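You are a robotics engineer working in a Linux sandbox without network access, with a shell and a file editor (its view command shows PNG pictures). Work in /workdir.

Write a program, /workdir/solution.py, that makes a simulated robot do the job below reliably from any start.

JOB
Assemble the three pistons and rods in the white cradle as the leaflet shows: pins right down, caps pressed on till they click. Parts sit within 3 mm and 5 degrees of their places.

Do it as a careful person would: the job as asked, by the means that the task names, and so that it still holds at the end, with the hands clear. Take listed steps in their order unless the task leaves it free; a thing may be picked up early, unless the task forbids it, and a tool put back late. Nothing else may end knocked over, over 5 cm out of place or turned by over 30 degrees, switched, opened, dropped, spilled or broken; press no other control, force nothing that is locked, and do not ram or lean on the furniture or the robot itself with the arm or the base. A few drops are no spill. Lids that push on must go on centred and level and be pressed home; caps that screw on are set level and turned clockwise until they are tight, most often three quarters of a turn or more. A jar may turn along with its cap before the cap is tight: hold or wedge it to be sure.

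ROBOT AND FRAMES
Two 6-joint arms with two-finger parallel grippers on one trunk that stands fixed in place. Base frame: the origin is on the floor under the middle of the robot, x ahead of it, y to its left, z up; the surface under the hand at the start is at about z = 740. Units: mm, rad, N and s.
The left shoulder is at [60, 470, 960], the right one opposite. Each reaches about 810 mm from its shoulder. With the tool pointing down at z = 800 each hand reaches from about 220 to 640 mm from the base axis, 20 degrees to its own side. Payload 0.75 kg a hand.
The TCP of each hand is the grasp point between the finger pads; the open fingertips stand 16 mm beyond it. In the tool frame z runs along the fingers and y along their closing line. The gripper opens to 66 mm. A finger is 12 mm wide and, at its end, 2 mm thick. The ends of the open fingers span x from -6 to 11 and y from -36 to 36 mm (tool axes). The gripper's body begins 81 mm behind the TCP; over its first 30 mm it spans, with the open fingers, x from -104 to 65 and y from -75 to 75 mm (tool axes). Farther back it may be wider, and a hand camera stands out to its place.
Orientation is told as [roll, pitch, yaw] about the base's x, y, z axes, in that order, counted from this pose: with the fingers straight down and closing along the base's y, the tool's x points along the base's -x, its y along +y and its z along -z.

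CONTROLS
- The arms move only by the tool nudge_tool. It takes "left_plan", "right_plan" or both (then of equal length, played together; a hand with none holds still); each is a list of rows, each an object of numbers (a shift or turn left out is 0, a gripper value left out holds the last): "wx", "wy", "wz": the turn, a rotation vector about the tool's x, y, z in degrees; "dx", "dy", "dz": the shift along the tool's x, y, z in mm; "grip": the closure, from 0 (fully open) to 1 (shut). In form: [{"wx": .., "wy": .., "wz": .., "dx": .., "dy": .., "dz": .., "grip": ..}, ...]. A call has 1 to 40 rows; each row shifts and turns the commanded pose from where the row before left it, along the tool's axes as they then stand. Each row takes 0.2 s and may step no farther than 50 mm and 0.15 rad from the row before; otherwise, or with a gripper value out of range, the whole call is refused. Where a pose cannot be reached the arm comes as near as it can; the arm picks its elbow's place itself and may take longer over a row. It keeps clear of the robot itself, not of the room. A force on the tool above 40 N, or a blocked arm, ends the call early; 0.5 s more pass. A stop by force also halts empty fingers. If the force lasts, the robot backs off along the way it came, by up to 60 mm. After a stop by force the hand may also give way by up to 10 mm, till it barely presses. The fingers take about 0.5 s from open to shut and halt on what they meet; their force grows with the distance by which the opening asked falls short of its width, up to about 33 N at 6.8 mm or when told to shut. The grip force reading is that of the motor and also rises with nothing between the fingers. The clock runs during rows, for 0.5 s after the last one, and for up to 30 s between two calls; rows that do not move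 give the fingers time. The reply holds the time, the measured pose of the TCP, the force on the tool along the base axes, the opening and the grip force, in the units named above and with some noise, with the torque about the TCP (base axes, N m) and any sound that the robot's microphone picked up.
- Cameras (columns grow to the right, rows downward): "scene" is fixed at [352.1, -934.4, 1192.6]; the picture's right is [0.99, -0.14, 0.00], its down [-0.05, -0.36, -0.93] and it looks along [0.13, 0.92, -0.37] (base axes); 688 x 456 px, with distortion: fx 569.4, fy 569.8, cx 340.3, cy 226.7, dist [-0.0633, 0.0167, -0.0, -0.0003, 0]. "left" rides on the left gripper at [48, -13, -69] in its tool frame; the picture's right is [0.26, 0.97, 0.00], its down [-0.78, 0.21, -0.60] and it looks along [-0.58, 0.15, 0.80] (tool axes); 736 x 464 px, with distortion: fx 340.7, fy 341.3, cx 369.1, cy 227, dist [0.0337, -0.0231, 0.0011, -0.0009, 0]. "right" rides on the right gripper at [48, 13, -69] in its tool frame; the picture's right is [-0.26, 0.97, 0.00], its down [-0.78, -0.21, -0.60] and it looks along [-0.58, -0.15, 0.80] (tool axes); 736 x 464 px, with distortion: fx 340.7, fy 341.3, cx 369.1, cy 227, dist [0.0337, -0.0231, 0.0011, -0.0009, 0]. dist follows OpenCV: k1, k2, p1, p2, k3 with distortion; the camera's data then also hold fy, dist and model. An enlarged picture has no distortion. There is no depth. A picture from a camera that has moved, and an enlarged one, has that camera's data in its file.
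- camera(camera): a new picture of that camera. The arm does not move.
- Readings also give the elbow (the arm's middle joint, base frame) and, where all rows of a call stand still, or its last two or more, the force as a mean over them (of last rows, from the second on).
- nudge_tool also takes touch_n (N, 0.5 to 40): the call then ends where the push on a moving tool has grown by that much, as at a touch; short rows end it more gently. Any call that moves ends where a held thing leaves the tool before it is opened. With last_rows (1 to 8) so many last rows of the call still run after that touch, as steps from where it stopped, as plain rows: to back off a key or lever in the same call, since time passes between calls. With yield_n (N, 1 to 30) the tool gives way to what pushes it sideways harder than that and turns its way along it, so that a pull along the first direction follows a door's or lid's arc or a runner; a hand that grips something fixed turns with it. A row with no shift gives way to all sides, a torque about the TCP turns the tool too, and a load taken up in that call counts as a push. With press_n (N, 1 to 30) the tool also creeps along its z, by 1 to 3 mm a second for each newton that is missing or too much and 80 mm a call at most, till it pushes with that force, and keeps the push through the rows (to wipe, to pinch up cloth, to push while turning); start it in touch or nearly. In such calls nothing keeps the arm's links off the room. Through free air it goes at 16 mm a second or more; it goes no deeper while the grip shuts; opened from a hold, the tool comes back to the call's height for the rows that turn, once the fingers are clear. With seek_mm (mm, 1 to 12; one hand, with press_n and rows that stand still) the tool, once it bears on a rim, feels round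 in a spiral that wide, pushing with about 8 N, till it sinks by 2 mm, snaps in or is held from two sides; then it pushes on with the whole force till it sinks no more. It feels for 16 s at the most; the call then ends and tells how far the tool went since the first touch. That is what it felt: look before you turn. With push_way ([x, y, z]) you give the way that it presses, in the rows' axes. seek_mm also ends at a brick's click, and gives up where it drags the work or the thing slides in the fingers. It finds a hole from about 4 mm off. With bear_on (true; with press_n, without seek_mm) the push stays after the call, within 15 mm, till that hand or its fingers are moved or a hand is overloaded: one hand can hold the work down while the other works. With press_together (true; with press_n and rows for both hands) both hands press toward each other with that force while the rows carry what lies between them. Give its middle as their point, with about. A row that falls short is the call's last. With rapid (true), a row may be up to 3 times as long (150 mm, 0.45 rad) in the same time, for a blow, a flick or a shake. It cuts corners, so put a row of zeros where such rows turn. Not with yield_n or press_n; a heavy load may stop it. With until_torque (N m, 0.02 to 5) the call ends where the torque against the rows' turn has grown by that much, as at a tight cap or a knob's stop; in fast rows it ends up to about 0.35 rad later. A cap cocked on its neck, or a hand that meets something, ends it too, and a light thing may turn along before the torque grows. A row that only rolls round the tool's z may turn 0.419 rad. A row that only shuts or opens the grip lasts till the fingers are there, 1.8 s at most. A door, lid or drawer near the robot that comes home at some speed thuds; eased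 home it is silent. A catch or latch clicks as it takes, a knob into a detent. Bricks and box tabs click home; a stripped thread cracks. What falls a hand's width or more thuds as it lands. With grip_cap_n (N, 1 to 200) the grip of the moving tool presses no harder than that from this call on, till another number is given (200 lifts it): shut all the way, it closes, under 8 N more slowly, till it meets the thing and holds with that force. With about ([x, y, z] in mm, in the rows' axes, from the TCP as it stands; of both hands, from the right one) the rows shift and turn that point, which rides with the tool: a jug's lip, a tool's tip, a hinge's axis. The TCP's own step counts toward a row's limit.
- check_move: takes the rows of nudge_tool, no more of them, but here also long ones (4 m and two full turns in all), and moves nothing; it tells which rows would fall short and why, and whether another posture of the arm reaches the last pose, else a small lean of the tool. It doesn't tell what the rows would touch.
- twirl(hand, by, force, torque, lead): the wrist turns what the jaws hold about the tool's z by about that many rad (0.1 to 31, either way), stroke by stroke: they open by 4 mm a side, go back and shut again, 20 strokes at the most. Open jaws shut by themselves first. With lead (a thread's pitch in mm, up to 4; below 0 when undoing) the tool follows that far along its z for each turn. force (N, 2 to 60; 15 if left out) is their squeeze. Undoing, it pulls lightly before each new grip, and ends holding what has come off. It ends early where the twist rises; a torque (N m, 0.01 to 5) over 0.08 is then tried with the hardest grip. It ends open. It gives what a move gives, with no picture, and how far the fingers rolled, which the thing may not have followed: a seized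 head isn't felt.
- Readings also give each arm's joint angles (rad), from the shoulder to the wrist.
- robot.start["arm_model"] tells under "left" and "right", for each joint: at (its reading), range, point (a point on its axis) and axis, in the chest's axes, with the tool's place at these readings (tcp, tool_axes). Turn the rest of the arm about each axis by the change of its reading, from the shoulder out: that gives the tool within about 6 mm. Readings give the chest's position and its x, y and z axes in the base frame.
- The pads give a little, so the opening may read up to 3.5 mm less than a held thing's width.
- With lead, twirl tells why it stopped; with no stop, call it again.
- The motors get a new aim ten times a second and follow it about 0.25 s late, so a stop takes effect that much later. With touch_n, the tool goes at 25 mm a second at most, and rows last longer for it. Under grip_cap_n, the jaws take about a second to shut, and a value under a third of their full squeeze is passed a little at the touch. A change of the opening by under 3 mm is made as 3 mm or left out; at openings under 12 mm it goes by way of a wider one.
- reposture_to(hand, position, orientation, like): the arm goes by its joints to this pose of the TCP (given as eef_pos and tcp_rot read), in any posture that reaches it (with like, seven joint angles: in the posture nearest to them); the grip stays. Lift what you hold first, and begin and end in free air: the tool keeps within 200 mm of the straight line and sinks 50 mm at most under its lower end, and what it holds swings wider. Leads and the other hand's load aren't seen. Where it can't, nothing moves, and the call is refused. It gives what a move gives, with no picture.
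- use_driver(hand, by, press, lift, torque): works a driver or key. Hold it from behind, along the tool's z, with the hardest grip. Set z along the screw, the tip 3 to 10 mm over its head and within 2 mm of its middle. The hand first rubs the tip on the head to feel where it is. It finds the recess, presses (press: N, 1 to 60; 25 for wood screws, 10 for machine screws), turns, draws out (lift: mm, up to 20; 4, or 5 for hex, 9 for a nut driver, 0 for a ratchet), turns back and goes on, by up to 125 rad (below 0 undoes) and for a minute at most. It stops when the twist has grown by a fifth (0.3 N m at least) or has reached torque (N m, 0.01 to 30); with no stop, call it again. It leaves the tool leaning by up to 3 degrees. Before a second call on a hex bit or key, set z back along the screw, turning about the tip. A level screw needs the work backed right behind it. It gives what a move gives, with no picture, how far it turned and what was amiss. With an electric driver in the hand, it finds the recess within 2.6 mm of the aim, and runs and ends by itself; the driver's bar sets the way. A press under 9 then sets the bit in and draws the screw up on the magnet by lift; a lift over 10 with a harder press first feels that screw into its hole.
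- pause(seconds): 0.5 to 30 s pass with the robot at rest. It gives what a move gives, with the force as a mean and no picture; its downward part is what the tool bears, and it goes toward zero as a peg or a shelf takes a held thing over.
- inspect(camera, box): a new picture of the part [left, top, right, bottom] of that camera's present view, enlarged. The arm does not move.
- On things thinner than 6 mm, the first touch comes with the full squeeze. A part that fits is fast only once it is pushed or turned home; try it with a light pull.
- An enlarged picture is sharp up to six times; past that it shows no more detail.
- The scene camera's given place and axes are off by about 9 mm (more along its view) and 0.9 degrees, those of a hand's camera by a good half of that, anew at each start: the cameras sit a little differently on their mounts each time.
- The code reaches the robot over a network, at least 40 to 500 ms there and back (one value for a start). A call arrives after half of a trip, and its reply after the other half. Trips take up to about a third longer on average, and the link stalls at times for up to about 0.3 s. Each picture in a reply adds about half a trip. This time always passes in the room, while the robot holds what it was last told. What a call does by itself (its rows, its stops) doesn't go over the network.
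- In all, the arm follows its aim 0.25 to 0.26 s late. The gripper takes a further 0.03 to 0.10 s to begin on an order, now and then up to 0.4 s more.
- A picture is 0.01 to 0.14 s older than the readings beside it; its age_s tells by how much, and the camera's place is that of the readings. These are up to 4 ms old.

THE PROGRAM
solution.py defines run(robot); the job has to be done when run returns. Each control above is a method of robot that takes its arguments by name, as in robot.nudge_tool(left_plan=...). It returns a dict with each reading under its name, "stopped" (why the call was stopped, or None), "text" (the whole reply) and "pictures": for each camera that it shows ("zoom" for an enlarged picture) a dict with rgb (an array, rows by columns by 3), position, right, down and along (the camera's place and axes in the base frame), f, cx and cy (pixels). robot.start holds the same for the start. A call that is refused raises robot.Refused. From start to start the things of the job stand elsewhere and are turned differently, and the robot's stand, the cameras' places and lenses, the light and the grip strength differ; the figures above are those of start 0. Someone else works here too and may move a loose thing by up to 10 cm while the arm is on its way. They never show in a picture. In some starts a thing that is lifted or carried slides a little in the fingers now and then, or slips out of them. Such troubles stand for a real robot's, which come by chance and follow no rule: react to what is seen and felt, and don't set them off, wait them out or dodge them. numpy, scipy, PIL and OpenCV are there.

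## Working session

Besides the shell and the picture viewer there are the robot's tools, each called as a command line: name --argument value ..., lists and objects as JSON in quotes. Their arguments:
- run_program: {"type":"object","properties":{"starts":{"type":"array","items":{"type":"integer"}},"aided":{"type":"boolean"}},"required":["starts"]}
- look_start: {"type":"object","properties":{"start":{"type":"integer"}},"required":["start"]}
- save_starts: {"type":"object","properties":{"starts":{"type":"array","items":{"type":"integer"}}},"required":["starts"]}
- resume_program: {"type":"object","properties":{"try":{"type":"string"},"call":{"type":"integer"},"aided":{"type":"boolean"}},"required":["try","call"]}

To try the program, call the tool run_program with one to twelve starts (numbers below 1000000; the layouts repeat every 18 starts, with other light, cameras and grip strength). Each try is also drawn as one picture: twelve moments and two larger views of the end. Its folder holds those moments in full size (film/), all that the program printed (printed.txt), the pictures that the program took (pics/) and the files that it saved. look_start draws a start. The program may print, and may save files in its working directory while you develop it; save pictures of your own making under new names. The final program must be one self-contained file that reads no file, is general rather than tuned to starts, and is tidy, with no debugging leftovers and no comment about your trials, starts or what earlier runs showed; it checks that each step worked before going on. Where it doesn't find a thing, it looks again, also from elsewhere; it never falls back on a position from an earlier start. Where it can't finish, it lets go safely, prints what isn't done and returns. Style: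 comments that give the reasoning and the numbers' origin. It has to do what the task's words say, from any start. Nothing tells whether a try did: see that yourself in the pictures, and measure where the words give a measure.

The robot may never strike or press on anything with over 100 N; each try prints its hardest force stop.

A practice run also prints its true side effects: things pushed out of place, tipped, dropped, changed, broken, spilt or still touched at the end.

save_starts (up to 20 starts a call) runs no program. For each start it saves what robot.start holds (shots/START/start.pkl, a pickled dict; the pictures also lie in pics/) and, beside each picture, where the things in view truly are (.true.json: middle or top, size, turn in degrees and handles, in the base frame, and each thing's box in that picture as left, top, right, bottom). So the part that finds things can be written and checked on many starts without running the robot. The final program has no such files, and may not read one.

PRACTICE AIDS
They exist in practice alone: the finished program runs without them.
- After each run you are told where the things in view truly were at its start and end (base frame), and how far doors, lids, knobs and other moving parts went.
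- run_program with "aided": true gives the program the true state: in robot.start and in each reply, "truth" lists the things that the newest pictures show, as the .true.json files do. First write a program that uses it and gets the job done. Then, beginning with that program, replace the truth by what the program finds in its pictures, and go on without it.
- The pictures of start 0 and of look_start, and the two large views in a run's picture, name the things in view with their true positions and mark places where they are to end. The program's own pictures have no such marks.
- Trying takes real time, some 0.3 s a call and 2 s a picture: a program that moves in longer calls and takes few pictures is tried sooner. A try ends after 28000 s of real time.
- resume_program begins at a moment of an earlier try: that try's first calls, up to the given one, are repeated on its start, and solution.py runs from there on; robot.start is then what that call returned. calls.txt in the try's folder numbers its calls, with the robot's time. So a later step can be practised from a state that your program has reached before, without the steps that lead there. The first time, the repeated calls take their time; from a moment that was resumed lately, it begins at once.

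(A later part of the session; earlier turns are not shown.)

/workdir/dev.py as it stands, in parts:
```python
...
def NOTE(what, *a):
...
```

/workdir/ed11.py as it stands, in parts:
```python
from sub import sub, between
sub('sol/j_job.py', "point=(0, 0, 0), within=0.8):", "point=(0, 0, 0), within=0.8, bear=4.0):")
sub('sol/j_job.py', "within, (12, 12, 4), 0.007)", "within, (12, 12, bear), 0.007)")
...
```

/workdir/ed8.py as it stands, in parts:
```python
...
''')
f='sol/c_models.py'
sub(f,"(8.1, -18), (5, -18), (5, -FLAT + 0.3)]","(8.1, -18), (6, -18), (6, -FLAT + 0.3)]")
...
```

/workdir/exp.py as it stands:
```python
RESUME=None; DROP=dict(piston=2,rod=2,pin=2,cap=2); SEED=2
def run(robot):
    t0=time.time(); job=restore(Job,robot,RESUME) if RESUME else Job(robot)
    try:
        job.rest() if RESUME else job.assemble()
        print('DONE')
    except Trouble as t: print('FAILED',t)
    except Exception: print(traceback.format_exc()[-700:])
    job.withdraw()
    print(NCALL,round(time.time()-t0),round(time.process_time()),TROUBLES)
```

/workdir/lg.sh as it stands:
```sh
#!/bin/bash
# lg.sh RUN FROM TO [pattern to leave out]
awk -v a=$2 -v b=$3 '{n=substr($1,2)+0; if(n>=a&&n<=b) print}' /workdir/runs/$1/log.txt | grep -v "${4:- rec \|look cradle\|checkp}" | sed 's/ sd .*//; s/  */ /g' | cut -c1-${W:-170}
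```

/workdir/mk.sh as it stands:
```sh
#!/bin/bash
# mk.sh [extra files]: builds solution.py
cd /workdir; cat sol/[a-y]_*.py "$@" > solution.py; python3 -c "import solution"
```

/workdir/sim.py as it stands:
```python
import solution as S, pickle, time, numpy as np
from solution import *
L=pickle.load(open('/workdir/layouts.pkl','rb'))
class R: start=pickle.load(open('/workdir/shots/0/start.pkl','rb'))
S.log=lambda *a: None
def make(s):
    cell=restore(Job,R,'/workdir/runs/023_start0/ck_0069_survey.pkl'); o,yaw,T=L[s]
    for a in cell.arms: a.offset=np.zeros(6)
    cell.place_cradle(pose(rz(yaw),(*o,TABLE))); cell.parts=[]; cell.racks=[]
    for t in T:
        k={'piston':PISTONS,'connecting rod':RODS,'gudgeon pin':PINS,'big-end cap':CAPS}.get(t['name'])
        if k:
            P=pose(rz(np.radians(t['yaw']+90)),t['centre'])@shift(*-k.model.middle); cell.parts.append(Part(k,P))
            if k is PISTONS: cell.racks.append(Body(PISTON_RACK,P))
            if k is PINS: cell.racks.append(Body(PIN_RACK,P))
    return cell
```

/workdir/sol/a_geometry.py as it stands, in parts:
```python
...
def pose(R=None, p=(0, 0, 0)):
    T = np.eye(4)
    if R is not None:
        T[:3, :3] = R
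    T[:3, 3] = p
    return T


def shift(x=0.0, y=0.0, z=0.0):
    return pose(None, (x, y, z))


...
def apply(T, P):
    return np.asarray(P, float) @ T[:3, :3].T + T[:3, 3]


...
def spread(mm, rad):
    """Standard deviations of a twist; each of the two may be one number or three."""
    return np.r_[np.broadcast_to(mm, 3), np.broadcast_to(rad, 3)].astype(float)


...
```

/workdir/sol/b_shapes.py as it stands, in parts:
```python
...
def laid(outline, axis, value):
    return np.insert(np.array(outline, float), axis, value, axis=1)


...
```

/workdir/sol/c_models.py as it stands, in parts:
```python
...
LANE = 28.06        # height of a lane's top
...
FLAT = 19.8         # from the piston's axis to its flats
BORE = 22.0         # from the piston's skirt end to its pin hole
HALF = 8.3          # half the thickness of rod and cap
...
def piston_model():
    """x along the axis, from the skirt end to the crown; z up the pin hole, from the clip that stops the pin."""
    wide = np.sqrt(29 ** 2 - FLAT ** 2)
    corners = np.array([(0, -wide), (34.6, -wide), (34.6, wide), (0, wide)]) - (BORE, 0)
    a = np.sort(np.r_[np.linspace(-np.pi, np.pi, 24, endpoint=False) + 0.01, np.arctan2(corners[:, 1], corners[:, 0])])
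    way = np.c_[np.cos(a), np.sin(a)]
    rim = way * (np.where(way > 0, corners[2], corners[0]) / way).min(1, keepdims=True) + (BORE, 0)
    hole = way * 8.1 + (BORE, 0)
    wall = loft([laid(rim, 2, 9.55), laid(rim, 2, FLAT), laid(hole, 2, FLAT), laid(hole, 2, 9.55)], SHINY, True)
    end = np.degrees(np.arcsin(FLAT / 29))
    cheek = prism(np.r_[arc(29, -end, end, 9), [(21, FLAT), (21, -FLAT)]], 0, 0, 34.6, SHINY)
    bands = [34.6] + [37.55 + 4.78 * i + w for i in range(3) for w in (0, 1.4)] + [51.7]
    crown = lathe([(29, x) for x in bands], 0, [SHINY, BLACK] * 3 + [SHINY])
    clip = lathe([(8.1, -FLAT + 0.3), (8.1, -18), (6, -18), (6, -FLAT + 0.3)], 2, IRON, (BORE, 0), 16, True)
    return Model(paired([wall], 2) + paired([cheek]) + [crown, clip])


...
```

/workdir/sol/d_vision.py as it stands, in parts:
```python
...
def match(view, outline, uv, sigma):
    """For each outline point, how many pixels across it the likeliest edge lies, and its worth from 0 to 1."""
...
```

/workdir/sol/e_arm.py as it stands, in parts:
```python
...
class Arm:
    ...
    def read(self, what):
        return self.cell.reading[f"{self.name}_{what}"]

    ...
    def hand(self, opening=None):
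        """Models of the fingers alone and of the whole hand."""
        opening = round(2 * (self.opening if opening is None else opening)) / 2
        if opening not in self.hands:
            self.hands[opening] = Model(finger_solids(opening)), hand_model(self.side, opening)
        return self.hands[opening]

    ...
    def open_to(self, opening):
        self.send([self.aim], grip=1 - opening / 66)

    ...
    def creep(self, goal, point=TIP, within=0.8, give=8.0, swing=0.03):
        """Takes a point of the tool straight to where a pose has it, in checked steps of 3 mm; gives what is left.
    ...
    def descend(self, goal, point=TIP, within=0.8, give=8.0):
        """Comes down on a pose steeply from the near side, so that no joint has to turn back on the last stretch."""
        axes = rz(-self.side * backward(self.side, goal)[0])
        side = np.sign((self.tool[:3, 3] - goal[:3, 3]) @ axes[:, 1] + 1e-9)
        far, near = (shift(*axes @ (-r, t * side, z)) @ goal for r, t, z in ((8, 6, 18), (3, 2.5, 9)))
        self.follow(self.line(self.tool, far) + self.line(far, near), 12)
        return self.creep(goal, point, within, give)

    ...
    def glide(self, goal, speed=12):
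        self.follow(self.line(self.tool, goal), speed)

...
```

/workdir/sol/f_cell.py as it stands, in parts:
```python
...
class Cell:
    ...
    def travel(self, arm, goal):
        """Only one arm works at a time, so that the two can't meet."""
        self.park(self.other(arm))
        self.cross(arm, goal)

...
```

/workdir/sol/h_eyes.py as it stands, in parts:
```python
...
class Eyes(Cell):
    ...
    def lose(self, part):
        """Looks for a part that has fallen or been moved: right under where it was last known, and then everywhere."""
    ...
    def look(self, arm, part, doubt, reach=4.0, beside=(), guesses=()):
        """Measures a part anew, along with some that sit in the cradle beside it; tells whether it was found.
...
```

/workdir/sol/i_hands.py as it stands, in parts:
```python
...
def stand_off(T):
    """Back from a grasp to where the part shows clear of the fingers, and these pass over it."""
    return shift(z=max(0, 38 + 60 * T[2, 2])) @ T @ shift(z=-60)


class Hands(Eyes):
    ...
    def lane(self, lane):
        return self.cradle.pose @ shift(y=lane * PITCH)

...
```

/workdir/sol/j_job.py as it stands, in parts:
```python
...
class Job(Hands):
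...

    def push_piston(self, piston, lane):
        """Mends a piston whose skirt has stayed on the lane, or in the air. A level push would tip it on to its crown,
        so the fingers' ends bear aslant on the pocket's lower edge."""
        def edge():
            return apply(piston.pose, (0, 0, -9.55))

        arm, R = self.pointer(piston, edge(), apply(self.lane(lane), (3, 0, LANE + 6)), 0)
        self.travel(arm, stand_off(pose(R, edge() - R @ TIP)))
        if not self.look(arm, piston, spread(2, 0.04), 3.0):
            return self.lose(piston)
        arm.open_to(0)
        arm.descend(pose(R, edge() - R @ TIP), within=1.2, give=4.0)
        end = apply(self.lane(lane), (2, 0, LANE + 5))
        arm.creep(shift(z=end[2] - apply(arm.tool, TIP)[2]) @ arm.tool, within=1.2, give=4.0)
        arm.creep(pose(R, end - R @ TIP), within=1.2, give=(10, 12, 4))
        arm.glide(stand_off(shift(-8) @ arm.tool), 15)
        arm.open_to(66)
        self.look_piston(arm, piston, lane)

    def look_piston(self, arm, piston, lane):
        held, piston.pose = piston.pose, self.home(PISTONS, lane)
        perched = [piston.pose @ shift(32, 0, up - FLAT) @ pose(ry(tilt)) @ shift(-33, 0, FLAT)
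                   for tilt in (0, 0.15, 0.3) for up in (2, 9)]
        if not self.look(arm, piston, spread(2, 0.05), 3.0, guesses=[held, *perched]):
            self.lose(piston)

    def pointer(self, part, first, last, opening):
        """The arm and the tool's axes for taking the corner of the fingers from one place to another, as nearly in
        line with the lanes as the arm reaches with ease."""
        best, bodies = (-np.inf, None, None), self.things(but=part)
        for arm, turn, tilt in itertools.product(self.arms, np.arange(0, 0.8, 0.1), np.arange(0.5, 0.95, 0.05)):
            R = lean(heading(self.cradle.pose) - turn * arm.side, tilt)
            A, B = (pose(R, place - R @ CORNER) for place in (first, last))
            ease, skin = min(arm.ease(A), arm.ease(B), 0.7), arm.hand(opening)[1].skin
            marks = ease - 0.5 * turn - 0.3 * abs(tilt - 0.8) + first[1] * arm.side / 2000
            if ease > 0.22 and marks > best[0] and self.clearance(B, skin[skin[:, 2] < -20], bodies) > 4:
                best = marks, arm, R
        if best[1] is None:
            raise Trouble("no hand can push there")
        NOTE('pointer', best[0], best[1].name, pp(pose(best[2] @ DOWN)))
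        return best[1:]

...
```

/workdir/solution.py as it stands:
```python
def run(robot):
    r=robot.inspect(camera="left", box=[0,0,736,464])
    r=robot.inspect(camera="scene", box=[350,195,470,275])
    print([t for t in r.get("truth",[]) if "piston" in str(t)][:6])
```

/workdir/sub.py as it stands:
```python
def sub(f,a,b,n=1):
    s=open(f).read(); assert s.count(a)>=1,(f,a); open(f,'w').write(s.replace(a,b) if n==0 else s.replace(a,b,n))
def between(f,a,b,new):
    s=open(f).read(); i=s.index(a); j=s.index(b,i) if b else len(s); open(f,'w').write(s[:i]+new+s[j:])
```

View /workdir/m.png

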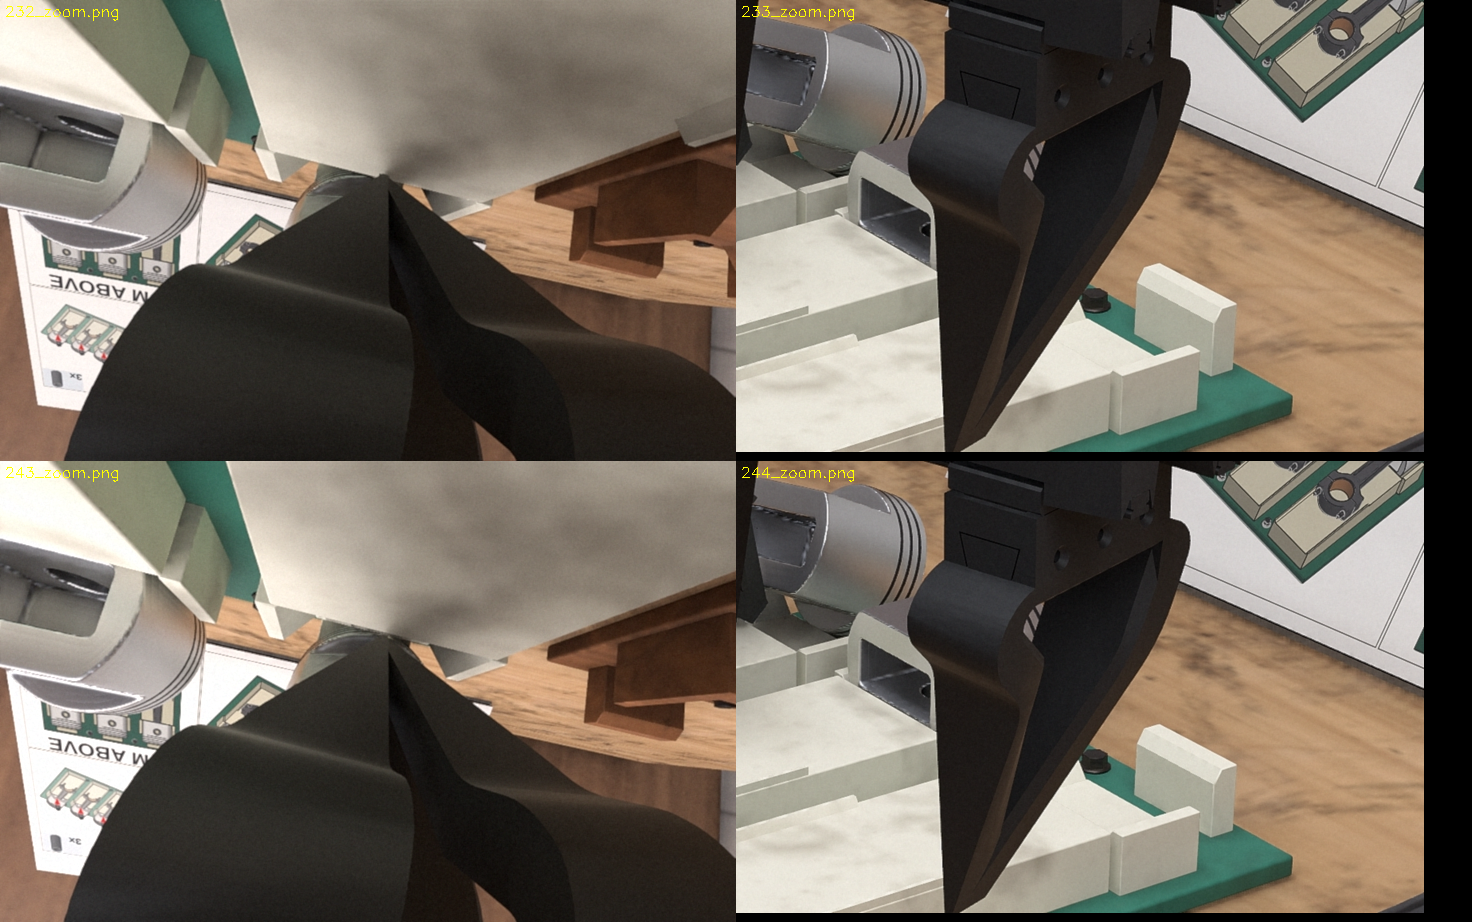

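```bash
cd /workdir && python3 - <<'E'
from sub import *
f='sol/j_job.py'
between(f,'    def push_piston','    def look_piston','''    def push_piston(self, piston, lane):
        """Seats a piston whose skirt has stayed on the lane, or in the air, with the shut fingers' ends on the pocket's
        lower edge. The crown drops off the trough 2 mm before the skirt leaves the lane, and the piston would then
        tip on to its crown; so on the last 7 mm the fingers also bear down."""
        def edge():
            return apply(inv(self.lane(lane)) @ piston.pose, (0, 0, -POCKET))

        def tool(place, point=TIP):
            return pose(R, apply(self.lane(lane), place) - R @ point)

        arm, R = self.pointer(piston, *apply(self.lane(lane), [edge(), (3, 0, LANE + 6)]))
        self.travel(arm, stand_off(tool(edge())))
        if not self.look(arm, piston, spread(2, 0.04), 3.0):
            return self.lose(piston)
        arm.open_to(0)
        heel = TIP + (2, 0, 0)      # the edge creeps up the slanting ends, so it starts low on them
        arm.descend(tool(edge(), heel), heel, 1.2, 4.0)
        arm.creep(tool((max(edge()[0], -7), 0, LANE + FLAT - POCKET), heel), heel, 1.5, (10, 12, 4))
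        end = tool((2, 0, LANE + 5))
        arm.creep(shift(z=end[2, 3] - arm.tool[2, 3]) @ arm.tool, within=1.2, give=4.0)
        arm.creep(end, within=1.2, give=(10, 12, 4))
        arm.glide(shift(-12, 0, 3) @ arm.tool)
        arm.glide(stand_off(arm.tool), 15)
        arm.open_to(66)
        self.look_piston(arm, piston, lane)

''')
sub(f,'def pointer(self, part, first, last, opening):','def pointer(self, part, first, last):')
sub(f,'"""The arm and the tool\'s axes for taking the corner of the fingers from','"""The arm and the tool\'s axes for taking the shut fingers\' corner from')
sub(f,'0.7), arm.hand(opening)[1].skin','0.7), arm.hand(0)[1].skin')
f='sol/c_models.py'
sub(f,"BORE = 22.0 ","POCKET = 9.55       # from the piston's axis to the floor and the roof of the pocket that takes the rod's eye\nBORE = 22.0 ")
sub(f,"laid(rim, 2, 9.55), laid(rim, 2, FLAT), laid(hole, 2, FLAT), laid(hole, 2, 9.55)","laid(rim, 2, POCKET), laid(rim, 2, FLAT), laid(hole, 2, FLAT), laid(hole, 2, POCKET)")
sub('exp.py','DROP=dict(piston=2,rod=2,pin=2,cap=2)','DROP={}')
E
./mk.sh dev.py exp.py; grep -h "too badly" -B6 runs/04[012]*/log.txt | grep "plan\|hold\|badly" | sed 's/  */ /g' | cut -c1-140 | head -30; grep -c "too badly" runs/039*/log.txt runs/04[012]*/log.txt | grep -v ":0"
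```

```text
[146] hold [-1. -0.1 10.8] [-179.1 -51.3 -0.6]
[146] TROUBLE the piston sits too badly in the fingers
[273] hold [54.3 -0.6 9.7] [-173.9 78.7 5.3]
[273] TROUBLE the piston sits too badly in the fingers
[155] hold [-0.8 -0.2 10.4] [-178.8 -51.4 -1.2]
[155] TROUBLE the piston sits too badly in the fingers
[208] hold [ 0.8 0.7 10.4] [177.8 -50. -0.1]
[208] TROUBLE the piston sits too badly in the fingers
runs/039_start36/log.txt:1
runs/039_start44/log.txt:1
runs/040_start44/log.txt:1
runs/042_start16/log.txt:1
runs/042_start19/log.txt:1
runs/042_start26/log.txt:1
```

```bash
cd /workdir && for x in "040_start44 134 190" "042_start19 135 200" "042_start26 190 250"; do W=150 ./lg.sh $x | grep "plan\|hold\|TROUB\|lowered\|sits"; echo; done; for r in 039_start36 039_start44; do grep -B40 "too badly" runs/$r/log.txt | grep "plan\|hold\|TROUB" | tail -4| sed 's/  */ /g'; done; cat t22.py
```

```text
[134] sits piston 0 [ 0.46 0.38 -0.3 -0.58 -1.15 0.66]
[134] sits piston 1 [-21.73 210.35 0.76 0.13 0.22 0.14]
[134] plan piston 1 0.59 left x 15 z 4 lean 48 roll 0 spun [-11.4 90. 47.9] [0. 0. 0.]
[146] hold [-1. -0.1 10.8] [-179.1 -51.3 -0.6]
[146] TROUBLE the piston sits too badly in the fingers
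[156] lowered [-0.89 1.97 -0.4 0.53 0.27 0.18]
[159] sits piston 1 [-227.68 -90.92 14.15 -125.2 3.37 126.38]
[159] plan piston 1 0.74 left x 36 z -3 lean 60 roll -7 [-11.4 90. 47.9] [0. 0. 0.]
[169] hold [25.4 0.6 8.4] [-166.7 57.8 -169.9]
[173] hold [24.2 1.1 12.7] [-166.2 57.8 -171. ]
[182] lowered [ 2.23 -2.61 0.78 -0.49 -0.9 -0.2 ]
[186] sits piston 1 [-9.15 -3.17 10.88 0.3 1.02 -0.53]

[143] sits piston 0 [-0.08 0.55 0.08 0.1 -1.57 0.27]
[143] sits piston 1 [-19.75 209.38 1.93 -0.16 -0.14 -0.25]
[143] plan piston 1 0.56 left x 15 z 4 lean 48 roll 0 spun [-11.4 90. 47.9] [0. 0. 0.]
[155] hold [-0.8 -0.2 10.4] [-178.8 -51.4 -1.2]
[155] TROUBLE the piston sits too badly in the fingers
[161] lowered [ 0.27 1.04 -0.52 -0.21 -0.08 -0.17]
[164] sits piston 1 [-228.43 -90.93 11.84 -126.29 -0.48 127.7 ]
[164] plan piston 1 0.69 left x 15 z 2 lean 40 roll 7 spun [ 0.6 90. 37.7] [0. 0. 0.]
[173] hold [ 1.5 1.6 11.4] [169.9 -39.4 6.5]
[177] hold [ 1.5 1.5 11.2] [170.3 -40.1 6.3]
[195] sits piston 1 [ 1.3 -0.71 0.48 -0.52 0.15 -0.25]
[195] sits piston -1 [-19.94 479.4 1.3 0.21 -0.18 0.09]
[195] plan piston -1 0.59 left x 45 z -7 lean 16 roll 0 [-253.8 0. 19.3] [ -0. -14.7 -0. ]

[196] sits piston 0 [-0.96 1. 0.36 0.08 0.18 0.27]
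[196] sits piston 1 [-21.21 210.95 0.38 -0.27 -0.11 -0.49]
[196] plan piston 1 0.58 left x 15 z 4 lean 48 roll 0 spun [-11.4 90. 47.9] [0. 0. 0.]
[208] hold [ 0.8 0.7 10.4] [177.8 -50. -0.1]
[208] TROUBLE the piston sits too badly in the fingers
[214] lowered [ 0.38 -0.72 -0.66 0.33 -0.39 0.07]
[217] sits piston 1 [-229.32 111.01 13.4 100.31 41.75 -101.57]
[217] plan piston 1 0.75 left x 36 z -4 lean 52 roll -7 [-11.4 90. 47.9] [0. 0. 0.]
[228] hold [26.3 0.5 10.6] [-171.2 52.3 -174.4]
[230] TROUBLE the left arm was stopped: test drop piston
[241] sits piston 1 [ -58.5 53.5 -18.38 -123.18 -113.77 -14.49]
[241] plan piston 1 0.31 left x 19 z 2 lean-152 roll -0 spun [-246.5 182.3 19.3] [180. -14.7 45. ]

[92] plan piston 0 0.52 left x 15 z 3 lean 44 roll 7 spun [-11.4 -0. 47.9] [0. 0. 0.]
[101] hold [ 0.5 1.9 10.8] [166.5 -46. 9.4]
[101] TROUBLE the piston sits too badly in the fingers
[118] hold [ 3.6 -1.5 10.2] [169.8 42. 173.4]
[145] plan piston 1 0.67 left x 17 z 1 lean 44 roll 0 spun [-11.4 90. 47.9] [0. 0. 0.]
[156] hold [ 2.6 -0. 8.7] [-178.1 -48.6 -1.1]
[156] TROUBLE the piston sits too badly in the fingers
from sim import *
for s in range(18):
    cell=make(s); line='%2d'%s
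    for kind,lanes in ((PISTONS,(0,1,-1)),(RODS,(1,-1,0)),(PINS,(1,-1,0)),(CAPS,(1,-1,0)))[:int(os.environ.get("K",4))]:
      ps=sorted([p for p in cell.parts if p.kind is kind],key=lambda p:abs(p.middle[1])); line+=' |'
      for part,lane in zip(ps,lanes):
        line+=' '
        for _ in range(3):
            goals=cell.goals(kind,lane); m,arm,g,goal=cell.plan(part,goals,cell.stops(part)); line+='%s%02d/%s,'%(arm.name[0].upper() if arm else '?',m*100,desc(g[0]).split('lean')[1][:3].strip() if g else '')
            part.pose=goal
            if any(goal is q for q,_ in goals):
                line+="s"*int(kind is PISTONS and (inv(cell.cradle.pose)@goal)[0,3]<-5); break
        part.pose=cell.home(kind,lane); part.lane=lane
    print(line)
```

```bash
cd /workdir && cp -r sol sol_bak6 && cat > final.py <<'E'
"""Builds the final solution.py: sources without development hooks."""
import glob,re
s=''.join(open(f).read() for f in sorted(glob.glob('sol/[a-z]_*.py')))
s=''.join(l for l in s.splitlines(True) if not re.match(r'\s*(NOTE|checkpoint)\(',l) and not l.rstrip().endswith('# dev'))
open('solution.py','w').write(s)
for i,l in enumerate(s.split('\n')):
    if len(l)>120: print(i+1,len(l),l.strip()[:150])
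E
python3 final.py
```

```text
368 123 TRUNK = Body(Model([box(-150, 195, -600, 600, 0, 860, FINGER)]), np.eye(4))     # with the 25 mm that the arms keep from it
538 128 stay, but whose edges hold the cameras; scene: all bodies, for what hides what; reach: how far off the edges may lie, in mm.
616 121 score = sum(field[v:v + 2 * m + 1, u:u + 2 * m + 1] @ np.float32([w.real, w.imag]) for (u, v), w in zip(uv, way))
842 121 # At 0.13 rad of lag the robot takes the arm for blocked, so a harder push has to run more along the arm.
1096 122 add(np.r_[:6], np.eye(6), np.diag(spread((50, 50, 1), (1e-4, 1e-4, 0.1)) ** -2), gap(level, self.cradle.pose))
1115 121 # ------------------------------------------------------------------------------------------------ the four kinds of part
1165 121 """Turns that take a part's x axis all ways, and roll it through a half turn, in steps of about 10 mm at its ends."""
1182 131 for G, width, cost in pinches(58, abs(x - 34) / 200 + abs(roll) / 3 + (7 - depth) / 40, (x, 0, 0), depth, 4, roll)]
1192 122 [g for depth, cost in ((5, 0), (1.5, 0.2)) for g in pinches(15, cost, (0, 0, 13), depth) if g[0][2, 2] < -0.3]
1270 124 """Of these kinds, the part that best fits an enlarged picture at a place or within reach of it, after its merit."""
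1283 130 return cast(shot.placed([part] + scene), apply(inv(shot.pose), points) / apply(inv(shot.pose), points)[:, 2:])[3] == 0
1288 123 merit = (fit.share[part] - 0.08 * part.askew) * (fit.shown[part] > 4 * part.model.radius) * self.possible(part)
1302 135 poses = [pose(rz(a), (*raised(place, height)[:2], TABLE + floor)) @ rest for a in np.arange(count) * 2 * np.pi / count]
1303 125 for T in search(shot, kind.model, poses, reach + 12 + 0.3 * kind.model.radius, scene, 3 - fallen, heed=heed):
1310 141 poses = [shift(*unit(spot - eye) * depth) @ near for T in rough for near in jostled(model, T, 0.15, 1) for depth in (0, -14, 14)]
1318 130 and all(np.linalg.norm(part.middle - p.middle) > 12 for p in self.parts if p.kind is part.kind and p is not part))
1330 136 for spot, area, pixels, whole in sorted(patches(shot, self.scene(arm)), key=lambda p: np.linalg.norm(p[0][:2] - place[:2])):
1347 122 """Finds all twelve parts; those that stand in racks are looked for on the left first, the others on the right."""
1359 131 round_it = [np.clip(near[:2] + step, (280, -560), (720, 560)) for step in ((0, 0), (-90, 0), (0, 110), (0, -110), (90, 0))]
1362 130 stands = [(self.nearer(place), place) for place in round_it] + sorted(wide, key=lambda s: np.linalg.norm(s[1] - near[:2]))
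1376 133 found.missed, found.unsure = part.missed, part.kind is PISTONS and (part.unsure or distance(found.pose, part.pose) > 100)
1428 132 yield from ((T, ASKEW, 0.1) for T in search(shot, part.model, jostled(part.model, before[part], 0.2, 2), 16, others, 6))
1433 122 if fit.share[part] - handicap > best[0] and fit.shown[part] > 1.5 * part.model.radius and self.possible(part):
1434 122 best = fit.share[part] - handicap, {item: item.pose for item in loose}, part.askew or loose[part] is ASKEW
1450 122 # ------------------------------------------------------------------------------------------------ taking and putting down
1471 127 They are 0 below 0.2 rad to spare at the joints, there or on the way in and out, and nearly full from 0.45 rad and with
1477 125 ease = np.min([arm.ease(tools), arm.ease(shift(z=35) @ tools) + 0.05, arm.ease(tools @ shift(z=-60)) + 0.05], axis=0)
1649 122 return min((gap(home, part.pose @ turn @ point) for turn in part.kind.turns), key=lambda x: np.linalg.norm(x[3:]))
1654 126 return (np.linalg.norm(x[:2]) < (1.9 if part.kind is RODS else 2.5) and abs(x[2]) < 2 and np.linalg.norm(x[3:]) < 0.06
1734 122 """Slides the load along its lane, whose lips leave 1.2 mm on either side; over a rod's length that is 11 mrad."""
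1752 123 """It never goes back: the shoulder's play would then lift the eye. 1 mm past its place the eye meets the crown."""
1852 131 if arm.slant(pin.pose @ shift(z=19)) > 0.7 and self.look(arm, piston, lying(piston.pose, 0.8, 0.3, 0.005, 0.008), 2.5):
1944 130 if last and last.kind in (PISTONS, RODS) and any(last.distance((*place[:2], last.middle[2])) < 45 for place in falls):
1965 124 # Where all goes well, a part takes up to four steps and the job 20 minutes; a fallen piston takes eight steps more.
```

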